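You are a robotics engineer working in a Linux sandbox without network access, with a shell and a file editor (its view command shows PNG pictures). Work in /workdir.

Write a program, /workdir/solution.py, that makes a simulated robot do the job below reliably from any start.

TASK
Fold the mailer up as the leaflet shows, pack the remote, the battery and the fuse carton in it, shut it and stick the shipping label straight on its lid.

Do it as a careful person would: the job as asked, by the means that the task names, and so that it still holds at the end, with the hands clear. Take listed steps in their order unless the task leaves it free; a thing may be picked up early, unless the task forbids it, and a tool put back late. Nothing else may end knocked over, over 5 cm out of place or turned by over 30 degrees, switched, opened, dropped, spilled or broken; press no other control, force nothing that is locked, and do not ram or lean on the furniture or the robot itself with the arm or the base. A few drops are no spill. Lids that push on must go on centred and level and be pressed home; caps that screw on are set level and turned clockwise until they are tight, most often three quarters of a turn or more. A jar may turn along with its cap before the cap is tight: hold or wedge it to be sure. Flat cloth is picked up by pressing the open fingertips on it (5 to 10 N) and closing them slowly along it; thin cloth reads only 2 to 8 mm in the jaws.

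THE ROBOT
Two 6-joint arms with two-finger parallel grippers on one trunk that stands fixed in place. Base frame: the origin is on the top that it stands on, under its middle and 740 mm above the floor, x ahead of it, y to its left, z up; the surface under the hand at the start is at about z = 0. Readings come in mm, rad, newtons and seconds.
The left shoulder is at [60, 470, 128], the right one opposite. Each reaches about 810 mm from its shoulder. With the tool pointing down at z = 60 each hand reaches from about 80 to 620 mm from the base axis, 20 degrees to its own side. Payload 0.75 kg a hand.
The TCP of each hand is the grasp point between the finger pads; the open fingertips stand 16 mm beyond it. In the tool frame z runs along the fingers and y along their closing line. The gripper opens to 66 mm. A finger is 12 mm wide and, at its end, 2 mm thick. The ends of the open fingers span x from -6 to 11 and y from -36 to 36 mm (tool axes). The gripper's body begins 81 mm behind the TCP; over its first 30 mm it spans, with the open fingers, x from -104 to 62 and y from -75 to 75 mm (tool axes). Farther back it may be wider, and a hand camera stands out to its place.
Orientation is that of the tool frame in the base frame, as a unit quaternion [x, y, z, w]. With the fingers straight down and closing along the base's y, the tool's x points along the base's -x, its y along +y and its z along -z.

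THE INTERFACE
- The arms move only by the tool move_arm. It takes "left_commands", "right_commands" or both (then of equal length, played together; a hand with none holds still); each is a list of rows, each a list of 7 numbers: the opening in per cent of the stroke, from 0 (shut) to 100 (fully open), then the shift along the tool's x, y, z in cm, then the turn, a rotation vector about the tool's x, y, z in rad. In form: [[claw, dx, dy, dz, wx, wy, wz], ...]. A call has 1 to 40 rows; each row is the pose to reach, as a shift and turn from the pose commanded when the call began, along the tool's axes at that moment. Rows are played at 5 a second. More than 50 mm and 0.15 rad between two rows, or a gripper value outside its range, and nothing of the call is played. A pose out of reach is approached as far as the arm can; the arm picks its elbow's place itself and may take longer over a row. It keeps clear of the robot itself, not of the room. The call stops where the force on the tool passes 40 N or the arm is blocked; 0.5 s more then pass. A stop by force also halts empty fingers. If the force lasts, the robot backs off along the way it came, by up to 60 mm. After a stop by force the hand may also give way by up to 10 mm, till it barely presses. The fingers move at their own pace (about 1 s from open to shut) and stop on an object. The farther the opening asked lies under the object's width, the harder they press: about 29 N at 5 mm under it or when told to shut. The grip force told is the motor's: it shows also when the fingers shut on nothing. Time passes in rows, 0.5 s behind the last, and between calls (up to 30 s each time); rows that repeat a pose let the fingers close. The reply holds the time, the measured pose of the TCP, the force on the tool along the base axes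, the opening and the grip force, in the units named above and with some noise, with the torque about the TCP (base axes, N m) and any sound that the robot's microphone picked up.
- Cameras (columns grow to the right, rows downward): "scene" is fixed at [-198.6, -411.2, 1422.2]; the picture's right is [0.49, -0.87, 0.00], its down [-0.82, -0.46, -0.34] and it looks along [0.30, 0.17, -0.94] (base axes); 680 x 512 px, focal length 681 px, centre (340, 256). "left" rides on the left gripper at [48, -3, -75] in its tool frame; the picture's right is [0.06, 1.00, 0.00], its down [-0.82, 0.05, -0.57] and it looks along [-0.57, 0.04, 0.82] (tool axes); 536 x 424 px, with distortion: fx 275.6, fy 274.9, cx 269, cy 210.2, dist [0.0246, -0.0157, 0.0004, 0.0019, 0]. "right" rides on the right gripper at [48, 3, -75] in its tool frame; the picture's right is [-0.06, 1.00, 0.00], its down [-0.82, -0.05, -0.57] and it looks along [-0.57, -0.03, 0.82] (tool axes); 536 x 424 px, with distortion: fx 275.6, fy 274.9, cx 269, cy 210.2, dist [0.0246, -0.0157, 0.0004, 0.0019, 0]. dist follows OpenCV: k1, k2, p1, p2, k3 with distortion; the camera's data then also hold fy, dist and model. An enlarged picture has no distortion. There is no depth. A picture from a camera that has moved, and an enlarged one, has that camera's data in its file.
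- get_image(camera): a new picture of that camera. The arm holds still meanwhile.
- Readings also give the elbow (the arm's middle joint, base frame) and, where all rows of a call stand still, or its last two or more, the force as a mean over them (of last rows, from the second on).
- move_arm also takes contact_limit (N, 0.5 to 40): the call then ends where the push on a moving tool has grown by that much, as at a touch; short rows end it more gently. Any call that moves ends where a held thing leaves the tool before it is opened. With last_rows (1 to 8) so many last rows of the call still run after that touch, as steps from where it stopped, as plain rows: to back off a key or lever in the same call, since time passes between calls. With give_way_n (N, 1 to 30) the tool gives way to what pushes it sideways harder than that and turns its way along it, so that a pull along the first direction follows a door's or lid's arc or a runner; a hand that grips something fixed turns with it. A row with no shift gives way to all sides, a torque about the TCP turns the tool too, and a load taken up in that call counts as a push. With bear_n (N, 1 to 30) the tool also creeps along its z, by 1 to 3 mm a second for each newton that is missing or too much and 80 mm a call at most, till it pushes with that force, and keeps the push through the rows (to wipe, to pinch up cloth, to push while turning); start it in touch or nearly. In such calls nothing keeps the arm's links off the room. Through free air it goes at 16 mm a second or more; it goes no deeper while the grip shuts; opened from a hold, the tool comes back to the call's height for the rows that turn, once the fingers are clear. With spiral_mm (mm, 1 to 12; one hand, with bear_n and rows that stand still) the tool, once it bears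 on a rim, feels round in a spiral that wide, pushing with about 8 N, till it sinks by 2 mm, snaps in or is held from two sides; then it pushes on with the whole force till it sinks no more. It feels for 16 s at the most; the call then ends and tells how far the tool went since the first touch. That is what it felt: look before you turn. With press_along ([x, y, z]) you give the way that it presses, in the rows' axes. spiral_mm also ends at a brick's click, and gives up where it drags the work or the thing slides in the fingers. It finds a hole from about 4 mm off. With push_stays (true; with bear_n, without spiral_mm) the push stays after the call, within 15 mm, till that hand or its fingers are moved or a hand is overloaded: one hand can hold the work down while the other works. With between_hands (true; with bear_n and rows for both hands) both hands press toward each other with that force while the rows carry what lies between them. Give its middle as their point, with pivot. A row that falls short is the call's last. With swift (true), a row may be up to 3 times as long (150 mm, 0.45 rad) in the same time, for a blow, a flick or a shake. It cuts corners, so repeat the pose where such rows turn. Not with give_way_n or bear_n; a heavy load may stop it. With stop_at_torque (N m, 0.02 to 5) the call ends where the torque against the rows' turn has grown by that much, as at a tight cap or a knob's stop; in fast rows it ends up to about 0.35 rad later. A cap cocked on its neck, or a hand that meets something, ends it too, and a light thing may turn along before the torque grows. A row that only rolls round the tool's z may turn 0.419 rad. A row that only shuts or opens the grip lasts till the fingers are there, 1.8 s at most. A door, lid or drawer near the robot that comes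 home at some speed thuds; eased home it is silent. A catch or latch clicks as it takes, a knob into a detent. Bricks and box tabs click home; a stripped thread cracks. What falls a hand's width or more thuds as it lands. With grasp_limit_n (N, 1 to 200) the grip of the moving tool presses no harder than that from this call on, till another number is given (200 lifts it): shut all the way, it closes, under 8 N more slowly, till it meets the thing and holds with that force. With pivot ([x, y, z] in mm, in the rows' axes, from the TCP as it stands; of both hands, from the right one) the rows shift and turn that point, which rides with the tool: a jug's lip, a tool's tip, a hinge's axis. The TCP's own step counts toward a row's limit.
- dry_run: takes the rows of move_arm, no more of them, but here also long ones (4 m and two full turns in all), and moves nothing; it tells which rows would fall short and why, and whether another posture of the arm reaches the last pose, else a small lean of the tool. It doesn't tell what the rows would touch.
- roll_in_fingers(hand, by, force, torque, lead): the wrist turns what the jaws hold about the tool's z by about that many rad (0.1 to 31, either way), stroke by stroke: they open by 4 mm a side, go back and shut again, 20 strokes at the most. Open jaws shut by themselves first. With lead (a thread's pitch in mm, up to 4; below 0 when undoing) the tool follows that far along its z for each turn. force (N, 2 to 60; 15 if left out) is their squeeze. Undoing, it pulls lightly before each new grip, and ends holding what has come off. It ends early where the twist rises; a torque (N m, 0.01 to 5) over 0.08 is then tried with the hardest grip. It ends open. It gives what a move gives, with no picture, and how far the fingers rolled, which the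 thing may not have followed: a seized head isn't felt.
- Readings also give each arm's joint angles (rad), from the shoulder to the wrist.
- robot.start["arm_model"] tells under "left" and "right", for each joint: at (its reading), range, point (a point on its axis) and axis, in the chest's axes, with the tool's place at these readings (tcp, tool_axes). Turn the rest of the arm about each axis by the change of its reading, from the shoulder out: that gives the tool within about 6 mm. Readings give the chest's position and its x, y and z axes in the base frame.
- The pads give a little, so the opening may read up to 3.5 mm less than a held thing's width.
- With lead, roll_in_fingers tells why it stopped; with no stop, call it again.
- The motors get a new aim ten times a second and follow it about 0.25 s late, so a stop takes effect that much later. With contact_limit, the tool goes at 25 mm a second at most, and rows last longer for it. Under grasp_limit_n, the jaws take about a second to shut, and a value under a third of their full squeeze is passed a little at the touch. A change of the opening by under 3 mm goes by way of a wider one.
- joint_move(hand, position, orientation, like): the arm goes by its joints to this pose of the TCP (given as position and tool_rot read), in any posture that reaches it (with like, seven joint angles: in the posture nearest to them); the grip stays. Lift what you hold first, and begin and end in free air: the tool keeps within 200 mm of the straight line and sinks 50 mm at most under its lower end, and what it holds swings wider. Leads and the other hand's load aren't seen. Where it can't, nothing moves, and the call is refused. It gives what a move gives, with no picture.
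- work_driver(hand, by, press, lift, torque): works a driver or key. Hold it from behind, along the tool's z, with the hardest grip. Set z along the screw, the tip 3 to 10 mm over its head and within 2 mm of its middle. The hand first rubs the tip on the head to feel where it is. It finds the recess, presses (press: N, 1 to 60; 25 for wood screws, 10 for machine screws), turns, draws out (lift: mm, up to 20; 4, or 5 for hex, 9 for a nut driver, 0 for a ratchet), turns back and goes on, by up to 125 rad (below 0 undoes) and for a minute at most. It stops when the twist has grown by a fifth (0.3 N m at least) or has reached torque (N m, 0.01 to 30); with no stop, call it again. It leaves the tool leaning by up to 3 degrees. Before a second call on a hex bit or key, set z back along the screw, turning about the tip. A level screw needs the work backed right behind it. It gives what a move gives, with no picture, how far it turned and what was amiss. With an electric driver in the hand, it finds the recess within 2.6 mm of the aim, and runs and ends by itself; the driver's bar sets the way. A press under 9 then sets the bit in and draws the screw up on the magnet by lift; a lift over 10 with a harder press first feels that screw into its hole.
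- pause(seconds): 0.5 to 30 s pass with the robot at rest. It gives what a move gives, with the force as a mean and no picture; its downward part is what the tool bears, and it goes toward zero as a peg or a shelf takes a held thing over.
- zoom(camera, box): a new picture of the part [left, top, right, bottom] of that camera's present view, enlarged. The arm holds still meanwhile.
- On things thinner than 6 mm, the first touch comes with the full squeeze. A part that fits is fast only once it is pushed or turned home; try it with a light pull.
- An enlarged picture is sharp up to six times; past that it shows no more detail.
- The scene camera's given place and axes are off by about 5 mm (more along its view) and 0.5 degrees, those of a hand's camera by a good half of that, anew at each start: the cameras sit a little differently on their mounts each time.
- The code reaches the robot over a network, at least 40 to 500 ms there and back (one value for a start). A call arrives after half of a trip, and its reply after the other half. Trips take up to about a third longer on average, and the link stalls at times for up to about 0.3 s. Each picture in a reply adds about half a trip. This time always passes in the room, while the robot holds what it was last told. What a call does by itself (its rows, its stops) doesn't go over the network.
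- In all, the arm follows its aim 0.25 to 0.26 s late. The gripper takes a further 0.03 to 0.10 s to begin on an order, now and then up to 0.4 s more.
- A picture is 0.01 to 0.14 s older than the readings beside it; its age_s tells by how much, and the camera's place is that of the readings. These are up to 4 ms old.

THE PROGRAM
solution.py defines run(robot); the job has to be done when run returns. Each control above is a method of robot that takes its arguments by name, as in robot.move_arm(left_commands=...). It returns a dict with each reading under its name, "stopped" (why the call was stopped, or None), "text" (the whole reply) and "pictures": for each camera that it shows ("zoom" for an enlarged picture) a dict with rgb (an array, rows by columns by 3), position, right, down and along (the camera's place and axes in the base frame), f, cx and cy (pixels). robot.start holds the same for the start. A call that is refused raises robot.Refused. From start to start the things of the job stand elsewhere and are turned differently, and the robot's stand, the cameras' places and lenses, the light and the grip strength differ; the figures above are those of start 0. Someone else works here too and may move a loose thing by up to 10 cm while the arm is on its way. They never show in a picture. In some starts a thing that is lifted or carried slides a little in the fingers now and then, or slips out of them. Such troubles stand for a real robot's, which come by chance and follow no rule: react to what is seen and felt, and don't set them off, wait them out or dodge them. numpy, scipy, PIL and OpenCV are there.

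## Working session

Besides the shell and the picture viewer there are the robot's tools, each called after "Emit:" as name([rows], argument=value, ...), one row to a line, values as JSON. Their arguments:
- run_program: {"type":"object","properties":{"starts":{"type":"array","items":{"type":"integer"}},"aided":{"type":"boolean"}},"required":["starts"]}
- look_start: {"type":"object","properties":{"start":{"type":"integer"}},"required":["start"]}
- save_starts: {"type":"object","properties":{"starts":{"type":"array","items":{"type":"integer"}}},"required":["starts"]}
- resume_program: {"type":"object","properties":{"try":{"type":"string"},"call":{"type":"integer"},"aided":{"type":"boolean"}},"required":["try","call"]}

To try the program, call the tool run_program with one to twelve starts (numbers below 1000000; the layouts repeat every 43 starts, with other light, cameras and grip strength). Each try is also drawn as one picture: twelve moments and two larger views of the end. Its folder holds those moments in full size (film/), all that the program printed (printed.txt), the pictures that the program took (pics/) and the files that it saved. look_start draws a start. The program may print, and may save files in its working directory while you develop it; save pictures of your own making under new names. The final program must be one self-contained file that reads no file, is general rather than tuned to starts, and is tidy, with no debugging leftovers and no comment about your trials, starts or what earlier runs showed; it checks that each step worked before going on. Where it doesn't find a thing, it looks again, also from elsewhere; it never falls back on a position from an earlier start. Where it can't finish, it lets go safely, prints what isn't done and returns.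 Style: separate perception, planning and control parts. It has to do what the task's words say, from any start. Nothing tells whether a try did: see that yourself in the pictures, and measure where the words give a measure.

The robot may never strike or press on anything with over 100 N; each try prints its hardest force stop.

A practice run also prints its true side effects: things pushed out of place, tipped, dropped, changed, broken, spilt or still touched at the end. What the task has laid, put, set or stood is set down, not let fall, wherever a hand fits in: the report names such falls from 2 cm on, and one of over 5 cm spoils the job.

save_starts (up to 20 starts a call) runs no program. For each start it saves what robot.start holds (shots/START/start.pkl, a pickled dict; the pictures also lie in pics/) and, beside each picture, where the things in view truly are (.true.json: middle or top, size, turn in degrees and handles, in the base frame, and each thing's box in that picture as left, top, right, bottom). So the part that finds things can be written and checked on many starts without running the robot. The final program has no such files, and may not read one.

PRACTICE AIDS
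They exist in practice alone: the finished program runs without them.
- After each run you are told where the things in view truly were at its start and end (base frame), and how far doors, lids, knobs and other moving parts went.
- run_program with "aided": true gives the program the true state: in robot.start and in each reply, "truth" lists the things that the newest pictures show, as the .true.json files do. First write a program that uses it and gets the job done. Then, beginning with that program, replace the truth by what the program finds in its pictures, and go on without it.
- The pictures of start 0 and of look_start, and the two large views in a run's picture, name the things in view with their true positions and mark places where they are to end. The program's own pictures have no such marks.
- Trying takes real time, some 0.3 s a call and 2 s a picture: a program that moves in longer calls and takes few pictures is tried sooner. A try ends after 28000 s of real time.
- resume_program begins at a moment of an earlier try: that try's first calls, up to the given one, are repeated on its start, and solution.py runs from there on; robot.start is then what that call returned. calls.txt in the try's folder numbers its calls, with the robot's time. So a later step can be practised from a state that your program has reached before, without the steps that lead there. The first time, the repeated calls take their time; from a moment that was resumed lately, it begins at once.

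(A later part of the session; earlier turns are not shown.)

```bash
cd /workdir && ls -la . src tools exp && wc -l src/*.py
```

```text
.:
total 144
drwxr-xr-x 12 agent agent  4096 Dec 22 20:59 .
drwxr-xr-x 22 root  root   4096 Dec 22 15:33 ..
drwxr-xr-x  2 agent agent  4096 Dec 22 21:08 __pycache__
drwxr-xr-x  2 agent agent  4096 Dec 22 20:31 exp
-rwxr-xr-x  1 agent agent    98 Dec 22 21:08 mk.sh
drwxr-xr-x  3 agent agent  4096 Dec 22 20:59 old
drwxr-xr-x  2 agent agent  4096 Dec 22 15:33 pics
drwxr-xr-x 55 agent agent  4096 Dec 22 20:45 runs
drwxr-xr-x 48 agent agent  4096 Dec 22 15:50 shots
-rw-r--r--  1 agent agent 85004 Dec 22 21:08 solution.py
drwxr-xr-x  2 agent agent  4096 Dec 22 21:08 src
drwxr-xr-x  3 agent agent  4096 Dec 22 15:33 start0
drwxr-xr-x  2 agent agent  4096 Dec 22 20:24 state
drwxr-xr-x  2 agent agent  4096 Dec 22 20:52 tools

exp:
total 108
drwxr-xr-x  2 agent agent 4096 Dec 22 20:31 .
drwxr-xr-x 12 agent agent 4096 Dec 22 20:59 ..
-rw-r--r--  1 agent agent 3711 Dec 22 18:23 b0.py
-rw-r--r--  1 agent agent 3469 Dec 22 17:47 b1.py
-rw-r--r--  1 agent agent 3258 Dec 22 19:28 b2.py
-rw-r--r--  1 agent agent 6682 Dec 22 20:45 b3.py
-rw-r--r--  1 agent agent 8669 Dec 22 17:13 dev.py
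-rw-r--r--  1 agent agent 1449 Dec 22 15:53 e1.py
-rw-r--r--  1 agent agent 1869 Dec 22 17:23 e10.py
-rw-r--r--  1 agent agent 4814 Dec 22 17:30 e11.py
-rw-r--r--  1 agent agent 1197 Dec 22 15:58 e2.py
-rw-r--r--  1 agent agent 1248 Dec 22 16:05 e3.py
-rw-r--r--  1 agent agent 1129 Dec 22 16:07 e4.py
-rw-r--r--  1 agent agent 3019 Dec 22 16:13 e5.py
-rw-r--r--  1 agent agent 1565 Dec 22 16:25 e6.py
-rw-r--r--  1 agent agent 1355 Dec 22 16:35 e7.py
-rw-r--r--  1 agent agent 2583 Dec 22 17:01 e8.py
-rw-r--r--  1 agent agent  850 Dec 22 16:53 e9.py
-rw-r--r--  1 agent agent 1001 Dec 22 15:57 kin.py
-rw-r--r--  1 agent agent 2222 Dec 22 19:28 lab0.py
-rw-r--r--  1 agent agent 3212 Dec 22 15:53 lib0.py
-rw-r--r--  1 agent agent  202 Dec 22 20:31 m.py
-rw-r--r--  1 agent agent 2685 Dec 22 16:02 vis0.py

src:
total 112
drwxr-xr-x  2 agent agent  4096 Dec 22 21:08 .
drwxr-xr-x 12 agent agent  4096 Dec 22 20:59 ..
-rw-r--r--  1 agent agent  9926 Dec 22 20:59 10_geometry.py
-rw-r--r--  1 agent agent 14663 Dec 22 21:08 20_perception.py
-rw-r--r--  1 agent agent    63 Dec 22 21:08 25_mailer.py
-rw-r--r--  1 agent agent 12680 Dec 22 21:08 30_planning.py
-rw-r--r--  1 agent agent 17496 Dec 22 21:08 33_steps.py
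-rw-r--r--  1 agent agent  8029 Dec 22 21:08 36_handling.py
-rw-r--r--  1 agent agent  8272 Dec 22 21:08 40_control.py
-rw-r--r--  1 agent agent 13875 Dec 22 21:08 50_job.py

tools:
total 40
drwxr-xr-x  2 agent agent 4096 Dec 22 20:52 .
drwxr-xr-x 12 agent agent 4096 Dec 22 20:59 ..
-rw-r--r--  1 agent agent 5962 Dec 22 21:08 dry.py
-rw-r--r--  1 agent agent 1288 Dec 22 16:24 fitk.py
-rw-r--r--  1 agent agent 1327 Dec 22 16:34 fitp.py
-rwxr-xr-x  1 agent agent  162 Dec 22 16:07 last.sh
-rw-r--r--  1 agent agent 1754 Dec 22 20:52 layouts.py
-rwxr-xr-x  1 agent agent  229 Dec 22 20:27 lid.sh
-rwxr-xr-x  1 agent agent  683 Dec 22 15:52 mont.py
  249 src/10_geometry.py
  291 src/20_perception.py
    4 src/25_mailer.py
  263 src/30_planning.py
  310 src/33_steps.py
  149 src/36_handling.py
  174 src/40_control.py
  288 src/50_job.py
 1728 total
```

```bash
cd /workdir && cat src/00*.py src/10_geometry.py src/20_perception.py src/25_mailer.py
```

```text
"""Folds a roll-end mailer, packs it, shuts it and labels it, with two arms."""
import re
from collections import Counter
from functools import partial
from itertools import product

import cv2
import numpy as np
from scipy.ndimage import map_coordinates
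from scipy.optimize import least_squares
from scipy.spatial import ConvexHull
from scipy.spatial.transform import Rotation

# ======================================================================
# Geometry: rotations, the arms and the die line of the mailer
# ======================================================================
HANDS = ('left', 'right')
OTHER = {'left': 'right', 'right': 'left'}
SIDE = {'left': -1, 'right': 1}
DEG = np.pi / 180


def vec(*values):
    return np.array(values, float)


UP = vec(0, 0, 1)


def unit(v):
    v = np.asarray(v, float)
    return v / np.linalg.norm(v)


def wrap(angle):
    return (angle + np.pi) % (2 * np.pi) - np.pi


def rot(v):
    return cv2.Rodrigues(np.array(v, float))[0]


def rot_vector(R):
    return Rotation.from_matrix(R).as_rotvec()


def rot_about(axis, angle):
    i, j = (axis + 1) % 3, (axis + 2) % 3
    R = np.zeros(np.shape(angle) + (3, 3))
    R[..., axis, axis] = 1
    R[..., i, i] = R[..., j, j] = np.cos(angle)
    R[..., j, i], R[..., i, j] = np.sin(angle), -np.sin(angle)
    return R


rot_x, rot_y, rot_z = (partial(rot_about, axis) for axis in range(3))


class Frame:
    """A place (mm) and three axes."""

    def __init__(self, p=(0, 0, 0), R=np.eye(3)):
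        self.p, self.R = np.array(p, float), R

    def __matmul__(self, other):
        return Frame(self.p + self.R @ other.p, self.R @ other.R)

    def __call__(self, points):
        return np.asarray(points, float) @ self.R.T + self.p

    def local(self, points):
        return (np.asarray(points, float) - self.p) @ self.R

    def inverse(self):
        return Frame(-self.p @ self.R, self.R.T)

    def shifted(self, by):
        return Frame(self.p + by, self.R)

    def toward(self, other, share):
        turn = rot_vector(self.R.T @ other.R)
        return Frame(self.p + (other.p - self.p) * share, self.R @ rot(turn * share))

    @property
    def yaw(self):
        return np.arctan2(self.R[1, 0], self.R[0, 0])


def on_table(x, y, yaw, z=0):
    return Frame((x, y, z), rot_z(yaw))


# ---- The arms. A hand's frame has the tool's axes and lies between the ends of the fingers.
SHOULDER = {'left': vec(60, 470, 128), 'right': vec(60, -470, 128)}
JOINT_SIGNS = {'left': vec(-1, 1, 1, -1, 1, -1), 'right': np.ones(6)}
UPPER_ARM, CRANK, FOREARM, WRIST_TO_TCP = 305.9, 0.1959, 300.0, 199.7
TIP = vec(3, 0, 16)
STROKE = 66.0


def forward(hand, q):
    """The TCP's frame for six joint angles."""
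    waist = rot_z(q[0])
    forearm = waist @ rot_y(q[1] + q[2])
    wrist = SHOULDER[hand] + waist @ rot_y(q[1] + CRANK)[:, 2] * UPPER_ARM + forearm[:, 2] * FOREARM
    R = forearm @ rot_z(q[3]) @ rot_y(q[4]) @ rot_z(q[5])
    return Frame(wrist + R[:, 2] * WRIST_TO_TCP, R)


def inverse(hand, tcp):
    """The joint angles, elbow up, for one or many frames of the TCP."""
    x, y, z = np.moveaxis(tcp.p - tcp.R[..., 2] * WRIST_TO_TCP - SHOULDER[hand], -1, 0)
    waist, out = np.arctan2(y, x), np.hypot(x, y)
    bend = np.arccos(np.clip((out ** 2 + z ** 2 - UPPER_ARM ** 2 - FOREARM ** 2) / (2 * UPPER_ARM * FOREARM), -1, 1))
    lean = np.arctan2(out, z) - np.arctan2(FOREARM * np.sin(bend), UPPER_ARM + FOREARM * np.cos(bend))
    M = rot_y(-lean - bend) @ rot_z(-waist) @ tcp.R
    return np.stack([waist, lean - CRANK, bend + CRANK, np.arctan2(M[..., 1, 2], M[..., 0, 2]),
                     np.arccos(np.clip(M[..., 2, 2], -1, 1)), np.arctan2(M[..., 2, 1], -M[..., 2, 0])], -1)


def corners(xs, ys, zs):
    return np.array(list(product(xs, ys, zs)), float)


def wire(points, step=16):
    """Points along the edges of the convex body that these span."""
    hull = ConvexHull(points)
    edges = {tuple(sorted(pair)) for face in hull.simplices for pair in zip(face, np.roll(face, 1))}
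    lines = [np.linspace(a, b, int(np.linalg.norm(b - a) / step) + 2) for a, b in hull.points[list(edges), :]]
    return np.unique(np.concatenate(lines).round(2), axis=0)


FINGER = np.concatenate([corners((-5, 5), (0, 1.5), [0]), corners((-25, 20), (6, 27), [-55]),
                         corners((-31, 25), (8, 27), [-69]), corners((-21, 15), (10, 27), [-90])])
GRIPPER = [corners((-21, 15), (-75, 75), (-114, -90)), corners((-33, 33), (-33, 33), (-235, -114)),
           corners((15, 59), (-23, 23), (-130, -85)),
           np.r_[corners([-107], (-24, 24), (-155, -115)), corners([-30], (-45, 45), (-150, -115))]]
FINGER_WIRE, GRIPPER_WIRE = wire(FINGER, 25), np.concatenate([wire(part, 40) for part in GRIPPER])


def both_fingers(points, opening):
    return [(points + (0, opening / 2, 0)) * (1, s, 1) for s in (1, -1)]


# ---- The loose things. An item's frame lies on the table, with x along its short side.
ITEMS = {'remote': vec(48, 100, 16), 'battery': vec(40, 66, 16), 'fuse carton': vec(42, 60, 16)}
LABEL, FEEDER = vec(58, 80, 0), vec(120, 118, 75)
FEEDER_LIP = -16.5  # along the label's y; beyond it the label hangs free


def rectangle(size, z=0):
    return np.array([(x * size[0] / 2, y * size[1] / 2, z) for x, y in ((-1, -1), (1, -1), (1, 1), (-1, 1))])


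def feeder_outline(label):
    return label(rectangle(FEEDER) + (0, FEEDER_LIP + FEEDER[1] / 2, 0))


def along_edges(outline, step, shortest=9):
    """Points spread along a closed outline, and the outline's direction at each."""
    points, directions = [], []
    for a, b in zip(outline, np.roll(outline, -1, 0)):
        length = np.linalg.norm(b - a)
        if length >= shortest:
            count = max(1, int(length / step))
            points += [a + (b - a) * (i + 0.5) / count for i in range(count)]
            directions += [(b - a) / length] * count
    return np.array(points), np.array(directions)


# ---- The mailer. Its frame lies on the table under the floor's middle: u to its right, v toward the lid.
CARD = 3.0


def both_halves(half):
    return half + [(-u, v) for u, v in reversed(half) if u]


def die_line():
    """Each panel as (parent, point on its crease, the crease's axis, outline), all as it lies flat."""
    notch = [(0, -119), (5.5, -120.5), (9.5, -124.5), (11, -130)]
    panels = {
        'floor': (None, (0, 0), (1, 0), both_halves([(98.3, -59), (98.3, 59)])),
        'front': ('floor', (0, -59), (-1, 0), both_halves(notch + [(95, -130), (95, -59)])),
        'back': ('floor', (0, 59), (1, 0), both_halves([(95, 59), (95, 130)])),
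        'lid': ('back', (0, 130), (1, 0), both_halves([(87.2, 130), (87.2, 244.5)])),
        'tuck': ('lid', (0, 244.5), (1, 0),
                 both_halves([(82.2, 244.5), (82.3, 286), (81, 294.8), (76.2, 302.4), (69, 307.5), (60, 309.3)])),
    }
    ear = [(95, 62.6), (145.8, 62.6), (149.6, 66.5), (149.6, 112), (124.8, 125.7), (95, 127.6)]
    wing = [(87.2, 133), (97, 134.3), (107, 138.2), (117.3, 144.7), (128.4, 154.7), (138.7, 166.8),
            (148.7, 181.4), (148.7, 216), (87.2, 238.2)]
    for s in (1, -1):
        for name, parent, u, outline in (
                ('outer', 'floor', 98.3, [(98.3, -60.3), (169.4, -60.3), (169.4, 60.3), (98.3, 60.3)]),
                ('rim', ('outer', s), 169.4, [(169.4, -55.9), (176.2, -55.9), (176.2, 55.9), (169.4, 55.9)]),
                ('inner', ('rim', s), 176.2, [(176.2, -55.9), (244.8, -53), (244.8, 53), (176.2, 55.9)]),
                ('back ear', 'back', 95, ear),
                ('front ear', 'front', 95, [(a, -b) for a, b in reversed(ear)]),
                ('wing', 'lid', 87.2, wing)):
            panels[name, s] = (parent, (s * u, 0), (0, -s), [(s * a, b) for a, b in outline[::s]])
    return panels


PANELS = die_line()
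BLANK = np.array(both_halves([
    (0, -119), (5.5, -120.5), (9.5, -124.5), (11, -130), (95, -130), (95, -127.6), (124.8, -125.7), (149.6, -112),
    (149.6, -66.5), (145.8, -62.6), (145.8, -60.3), (169.4, -60.3), (170, -55.9), (244.8, -53), (244.8, -42.8),
    (247.9, -40.4), (247.9, -21.8), (244.8, -19.3), (244.8, 19.3), (247.9, 21.8), (247.9, 40.4), (244.8, 42.8),
    (244.8, 53), (170, 55.9), (169.4, 60.3), (145.8, 60.3), (145.8, 62.6), (149.6, 66.5), (149.6, 112),
    (124.8, 125.7), (95, 127.6), (97, 134.3), (107, 138.2), (117.3, 144.7), (128.4, 154.7), (138.7, 166.8),
    (148.7, 181.4), (148.7, 216), (87.2, 238.2), (87.2, 244.5), (82.2, 244.5), (82.3, 286), (81, 294.8),
    (76.2, 302.4), (69, 307.5), (60, 309.3)]))


PANEL_RIMS = {name: along_edges(np.array([(u, v, CARD / 2) for u, v in panel[3]]), 10, 4)[0]
              for name, panel in PANELS.items()}


def crease(name, angle):
    _, point, axis, _ = PANELS[name]
    R, p = rot(vec(*axis, 0) * angle * DEG), vec(*point, CARD / 2)
    return Frame(p - R @ p, R)


def panel_frame(name, angles):
    """What carries a panel from where it lies flat to where the creases' angles (degrees) put it."""
    return panel_frame(PANELS[name][0], angles) @ crease(name, angles.get(name, 0)) if name else Frame()


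class Mailer:
    """Where the mailer stands, how far its creases are folded, and the steps that a picture can't vouch for."""

    def __init__(self, frame, angles=(), done=()):
        self.frame, self.angles, self.done = frame, {**dict.fromkeys(PANELS, 0.0), **dict(angles)}, set(done)

    def changed(self, frame=None, angles=(), done=()):
        return Mailer(frame or self.frame, {**self.angles, **dict(angles)}, self.done | set(done))

    def points(self):
        """Points on the rims of all panels, in the mailer's own frame."""
        return np.concatenate([panel_frame(name, self.angles)(rim) for name, rim in PANEL_RIMS.items()])


def as_seen_by(hand, angles):
    """The angles, named so that side 1 is this hand's side."""
    return {(name if isinstance(name, str) else (name[0], name[1] * SIDE[hand])): angle for name, angle in angles.items()}


# ======================================================================
# Perception: pictures, outlines and the true places of cameras and hands
# ======================================================================
TABLE_COLOUR = vec(79, 100, 77)
MAP_CORNER, MAP_SHAPE, MAP_STEP = vec(-200, -760), (380, 260), 4


class View:
    """A picture, balanced on the table's colour, with its lens and the frame (right, down, along) it was taken from."""

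    def __init__(self, picture, frame=None):
        self.focal = vec(picture['f'], picture.get('fy', picture['f']))
        self.centre = vec(picture['cx'], picture['cy']) - 0.5
        self.dist = picture.get('dist')
        U, _, V = np.linalg.svd(np.c_[picture['right'], picture['down'], picture['along']])
        self.frame = frame or Frame(picture['position'], U @ V)
        self.rgb = cv2.GaussianBlur(picture['rgb'].astype('f4'), (0, 0), 0.7)
        red, green, blue = np.moveaxis(self.rgb, -1, 0)
        greenish = (green > 1.08 * red + 1) & (green > blue) & (green > 30)
        if greenish.mean() > 0.02:
            self.rgb *= TABLE_COLOUR / np.median(self.rgb[greenish][::7], 0)
        self.brightness, self.redness, self.greenness = (red + green + blue) / 3, red - green, green - np.maximum(red, blue)
        self.hue, self.warmth = self.redness / (red + green + 10), (green - blue) / (green + blue + 10)
        self.table = self.greenness > 0.08 * green + 2
        self.card = (self.hue > 0.05) & (self.warmth > 0.06) & (self.warmth < 0.36)
        self.free = np.ones(self.table.shape, 'u1')

    def project(self, points, frame=None):
        X = (frame or self.frame).local(points)
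        depth = np.maximum(X[..., 2], 1)
        x, y = X[..., 0] / depth, X[..., 1] / depth
        if self.dist is not None:
            k1, k2, p1, p2, _ = self.dist
            r = np.minimum(x * x + y * y, 2)
            gain, near = 1 + k1 * r + k2 * r * r, r < 2
            x, y = (x * gain + near * (2 * p1 * x * y + p2 * (r + 2 * x * x)),
                    y * gain + near * (p1 * (r + 2 * y * y) + 2 * p2 * x * y))
        return np.stack([x, y], -1) * self.focal + self.centre

    def hide(self, body):
        """Marks what a convex body covers as not to be seen."""
        hull = cv2.convexHull(self.project(body).astype('i4'))
        cv2.fillConvexPoly(self.free, hull, 0)
        cv2.polylines(self.free, [hull], True, 0, 12)

    def sample(self, image, at):
        """The image's values at rows of places; NaN where these are hidden or out of view."""
        at = np.clip(at, -9, 9999).astype('f4')
        return cv2.remap(np.where(self.free, image, np.nan).astype('f4'), at[..., 0], at[..., 1], cv2.INTER_LINEAR, borderValue=np.nan)

    def from_above(self, mask, grid):
        """Where a grid of places shows in the mask; places seen at a grazing angle don't count."""
        ray = self.frame.p - grid
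        return (self.sample(mask, self.project(grid)) > 0.5) & (ray[..., 2] > 0.3 * np.hypot(ray[..., 0], ray[..., 1]))

    def colour_of(self, name):
        if name == 'remote':
            return (self.warmth > 0.38) & (self.hue > 0) & (self.brightness > 45)
        if name == 'fuse carton':
            return (self.warmth < -0.1) & (self.hue < -0.12)
        if name == 'label':
            return (self.brightness > 135) & (np.abs(self.hue) < 0.06) & (np.abs(self.warmth) < 0.09)
        return (self.brightness < 62) & (np.abs(self.hue) < 0.1) & (np.abs(self.warmth) < 0.14) & ~self.table


def map_cells(points):
    return (np.asarray(points)[..., :2] - MAP_CORNER) / MAP_STEP


def map_grid(z):
    row, column = np.indices(MAP_SHAPE)
    return np.stack([column * MAP_STEP + MAP_CORNER[0], row * MAP_STEP + MAP_CORNER[1], np.full(MAP_SHAPE, z)], -1)


def map_area(points, margin=0):
    """The map's cells within a margin of a polygon."""
    area, outline = np.zeros(MAP_SHAPE, 'u1'), [map_cells(points).round().astype('i4')]
    cv2.fillPoly(area, outline, 1)
    return cv2.polylines(area, outline, True, 1, 1 + 2 * margin // MAP_STEP) > 0


def map_discs(centres, radius):
    area = np.zeros(MAP_SHAPE, 'u1')
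    for centre in np.unique(map_cells(centres).round().astype(int), axis=0).tolist():
        cv2.circle(area, centre, radius // MAP_STEP, 1, -1)
    return area > 0


def clear_table(views):
    grid = map_grid(0)
    return np.any([view.from_above(view.table, grid) for view in views], 0)


def search(score, grid, outline, yaws):
    """The frame in which an outline best has high scores within it and low ones around, and how well, up to 1."""
    step = grid[0, 1, 0] - grid[0, 0, 0]
    half, best = int(np.linalg.norm(outline, axis=1).max() / step) + 4, (-np.inf,)
    for yaw in yaws * DEG:
        shape = np.zeros((2 * half + 1, 2 * half + 1), 'f4')
        cv2.fillPoly(shape, [np.round((outline[:, :2] @ rot_z(yaw)[:2, :2].T / step + half) * 16).astype('i4')], 1, shift=4)
        pattern = 2 * shape - cv2.dilate(shape, cv2.getStructuringElement(cv2.MORPH_ELLIPSE, (7, 7)))
        match = cv2.filter2D(score.astype('f4'), -1, pattern / np.abs(pattern).sum(), borderType=cv2.BORDER_CONSTANT)
        x, y, z = grid[np.unravel_index(match.argmax(), match.shape)]
        best = max(best, (match.max(), x, y, yaw, z))
    return on_table(*best[1:]), best[0]


def search_blank(view):
    grid = map_grid(0)[::2, ::2]
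    return search(1.0 * view.from_above(view.card, grid) - view.from_above(view.table, grid), grid, BLANK, np.arange(0, 360, 4))


def search_thing(views, name):
    """An item's or the label's rough frame, or None."""
    size, grid = (LABEL, map_grid(FEEDER[2])) if name == 'label' else (ITEMS[name], map_grid(ITEMS[name][2] - 3))
    hits = sum(view.from_above(view.colour_of(name), grid) for view in views)
    misses = sum(view.from_above(view.table | view.card | (view.colour_of('feeder') & (name == 'label')), grid) for view in views)
    filled = cv2.morphologyEx((hits > misses * (2 if name == 'battery' else 0.6)).astype('u1'), cv2.MORPH_CLOSE,
                              cv2.getStructuringElement(cv2.MORPH_ELLIPSE, (5, 5) if name == 'battery' else (9, 9)))
    frame, match = search(np.where(filled, 1, -1.0 * (misses > 0)), grid, rectangle(size - 3), np.arange(0, 180, 5))
    if match < 0.6:
        return None
    if name != 'label':
        return on_table(*frame.p[:2], frame.yaw)
    bare = np.any([view.from_above(view.table, grid) for view in views], 0)
    return min((frame, frame @ on_table(0, 0, np.pi)), key=lambda turned: bare[map_area(feeder_outline(turned))].mean())


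def edge_normals(view, points, directions, outward, frame=None):
    """Where edge points show in the picture, and the edge's outward normal there."""
    at = view.project(points, frame)
    t = view.project(points + directions, frame) - at
    normal = np.c_[t[:, 1], -t[:, 0]] / np.maximum(np.linalg.norm(t, axis=1), 1e-9)[:, None]
    return at, normal * np.sign(((view.project(points + outward, frame) - at) * normal).sum(1))[:, None]


def peaks(strength, offsets):
    """Each row's highest value and its place, found between the samples."""
    i = np.clip(strength.argmax(1), 1, len(offsets) - 2)
    a, b, c = (strength[np.arange(len(i)), i + k] for k in (-1, 0, 1))
    fine = np.clip((c - a) / np.maximum(2 * (2 * b - a - c), 1e-6), -0.5, 0.5)
    return b, offsets[i] + fine * (offsets[1] - offsets[0])


class Slab:
    """A flat thing's outline and thickness, and what in a view is above zero on it and below zero around it."""

    def __init__(self, outline, thickness, contrast, step):
        self.points, self.directions = along_edges(outline, step)
        self.thickness, self.contrast = thickness, contrast

    def edges(self, view, frame, reach, camera=None):
        """Points of the silhouette, where an edge shows near each, and that edge's normal."""
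        points, directions, up = frame(self.points), self.directions @ frame.R.T, frame.R[:, 2]
        outward = np.cross(directions, up)
        points += np.outer((((camera or view.frame).p - points) * outward).sum(1) < 0, up * self.thickness)
        at, normal = edge_normals(view, points, directions, outward, camera)
        offsets = np.arange(-reach - 3, reach + 3.1, 0.5)
        level = view.sample(self.contrast(view), at[:, None] + offsets[None, :, None] * normal[:, None])
        drop = np.where((level[:, :-12] > 3) & (level[:, 12:] < -3), level[:, 5:-7] - level[:, 7:-5], 0)
        strength, offset = peaks(np.nan_to_num(drop), offsets[6:-6])
        found = strength > 2
        return points[found], (at + offset[:, None] * normal)[found], normal[found]

    def fit(self, view, frame, reaches):
        """Moves the frame in its plane till the outline lies on the picture's edges. None if too little of it does."""
        def moved(x):
            return frame @ on_table(x[0], x[1], x[2] / 100)

        def misfit(x):
            return ((view.project(moved(x)(frame.local(points))) - seen) * normal).sum(1)

        for reach in reaches:
            points, seen, normal = self.edges(view, frame, reach)
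            if len(points) < 20:
                return None
            fit = least_squares(misfit, np.zeros(3), loss='cauchy', f_scale=reach / 5)
            frame = moved(fit.x)
        return frame if (np.abs(fit.fun) < 2.5).sum() > 0.4 * len(self.points) else None


SLABS = {name: Slab(rectangle(size), size[2], lambda view: 7 - view.greenness, 2) for name, size in ITEMS.items()}
SLABS['blank'] = Slab(np.c_[BLANK, np.zeros(len(BLANK))], CARD, lambda view: view.redness, 5)
SLABS['label'] = Slab(rectangle(LABEL), 0, lambda view: cv2.morphologyEx(view.rgb[..., 2].copy(), cv2.MORPH_CLOSE, np.ones((5, 5))) - 115, 2)


def find_blank(view):
    frame, match = search_blank(view)
    return SLABS['blank'].fit(view, frame, (8, 4, 3)) if match > 0.35 else None


def find_thing(view, name):
    rough = search_thing([view], name)
    return rough and SLABS[name].fit(view, rough, (14, 7, 4))


def locate_camera(view, mailer, trust=0.02):
    """The camera's true frame, from the flat mailer's outline, and the weights of that frame's errors."""
    def moved(x):
        return Frame(view.frame.p + x[:3], rot(x[3:] / 300) @ view.frame.R)

    def misfit(x):
        return np.r_[((view.project(points, moved(x)) - seen) * normal).sum(1), x * trust]

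    x = np.zeros(6)
    for reach in (40, 25, 15, 8, 4, 3):
        points, seen, normal = SLABS['blank'].edges(view, mailer, reach, moved(x))
        if len(points) < 60:
            return None
        fit = least_squares(misfit, x, loss='cauchy', f_scale=max(reach / 6, 0.6), x_scale=10, max_nfev=12)
        x = fit.x
    if np.median(np.abs(fit.fun)) > 0.6:
        return None
    spread = np.linalg.inv(fit.jac.T @ fit.jac) + np.eye(6) * 0.3 ** 2
    return moved(x), np.linalg.cholesky(np.linalg.inv(spread)).T


def finger_outline(opening):
    """The edges of both fingers that the hand's camera sees against the ground, in the hand's frame."""
    points, directions, outward = [], [], []
    for s in (1, -1):
        for start, ahead, out, steps in (((-5, 0, 0), (1, 0, 0), (0, -1, 1), np.arange(2, 8.1, 0.5)),
                                         ((-5, 0, 0), (-0.36, 0.114, -1), (-1, -1, 0), np.arange(2, 25, 2)),
                                         ((5, 1.5, 0), (0.27, 0.45, -1), (1, 0, 0), np.arange(2, 25, 2))):
            mirror = vec(1, s, 1)
            points += [(vec(*start) + (0, opening / 2, 0) + vec(*ahead) * k) * mirror for k in steps]
            directions += [vec(*ahead) * mirror] * len(steps)
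            outward += [vec(*out) * mirror] * len(steps)
    return np.array(points), np.array(directions), np.array(outward)


def fit_mount(views, mount, opening):
    """The camera's frame in its hand's frame, from where the dark fingers show."""
    brightest = np.log(np.max([view.rgb[..., :2].sum(-1) for view in views], 0) + 30)
    points, directions, outward = finger_outline(opening)
    for reach in (28, 14, 6, 3):
        at, normal = edge_normals(views[0], points, directions, outward, mount)
        offsets = np.arange(-reach - 1, reach + 1.1, 0.5)
        level = views[0].sample(brightest if reach > 6 else np.exp(brightest), at[:, None] + offsets[None, :, None] * normal[:, None])
        _, offset = peaks(np.nan_to_num(level[:, 4:] - level[:, :-4]), offsets[2:-2])

        def misfit(x):
            return ((views[0].project(points, mount.shifted(x)) - at) * normal).sum(1) - offset

        mount = mount.shifted(least_squares(misfit, np.zeros(3), loss='soft_l1', f_scale=reach / 6).x)
    return mount


class ArmModel:
    """Where a hand truly is for the angles that its motors read."""
    SPREAD = vec(15, 15, 15, 50, 40, 50, 6, 6, 6, 5, 5, 3, 5, 5, 5, 5)

    def __init__(self, hand, errors=np.zeros(16)):
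        self.hand, self.errors = hand, errors
        tilt = rot(vec(*errors[9:11], 0) / 1000)
        self.stand = Frame(errors[6:9] + SHOULDER[hand] - tilt @ SHOULDER[hand], tilt)
        self.camera_turn = Frame(R=rot(errors[13:16] / 1000))

    def offsets(self, q):
        out = UPPER_ARM * np.sin(q[1] + CRANK) + FOREARM * np.sin(q[1] + q[2])
        sag = vec(0, self.errors[11] * (out - 400) / 100, 0, 0, self.errors[12] * np.sin(q[1] + q[2] + q[4]), 0)
        return (self.errors[:6] + sag) / 1000

    def frame(self, q):
        return self.stand @ forward(self.hand, q + self.offsets(q)) @ Frame(TIP)

    def angles(self, frame):
        q = inverse(self.hand, self.stand.inverse() @ frame @ Frame(-TIP))
        return q - self.offsets(q - self.offsets(q))


def fit_arms(rounds, mounts):
    """Both arms' errors, and the mailer's shift in the last round, that explain where the cameras were found to be."""
    def unpack(x):
        shifts = [on_table(dx, dy, turn / 1000) for dx, dy, turn in x[32:].reshape(-1, 3)]
        return {'left': ArmModel('left', x[:16]), 'right': ArmModel('right', x[16:32])}, shifts

    def misfit(x):
        models, shifts = unpack(x)
        rows = [x / np.r_[ArmModel.SPREAD, ArmModel.SPREAD, [25] * 3 * len(rounds)]]
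        for sightings, shift in zip(rounds, shifts):
            for hand, q, found, weights in sightings:
                expected, found = models[hand].frame(q) @ models[hand].camera_turn @ mounts[hand], shift @ found
                rows.append(weights @ np.r_[expected.p - found.p, 300 * cv2.Rodrigues(expected.R @ found.R.T)[0].ravel()])
        return np.concatenate(rows)

    fit = least_squares(misfit, np.zeros(32 + 3 * len(rounds)), max_nfev=6, x_scale=100)
    models, shifts = unpack(least_squares(misfit, fit.x, loss='soft_l1', f_scale=3, max_nfev=4).x)
    return models, shifts[-1]


def fit_mailer(views, expected, before):
    return expected

cat: 'src/00*.py': No such file or directory
```

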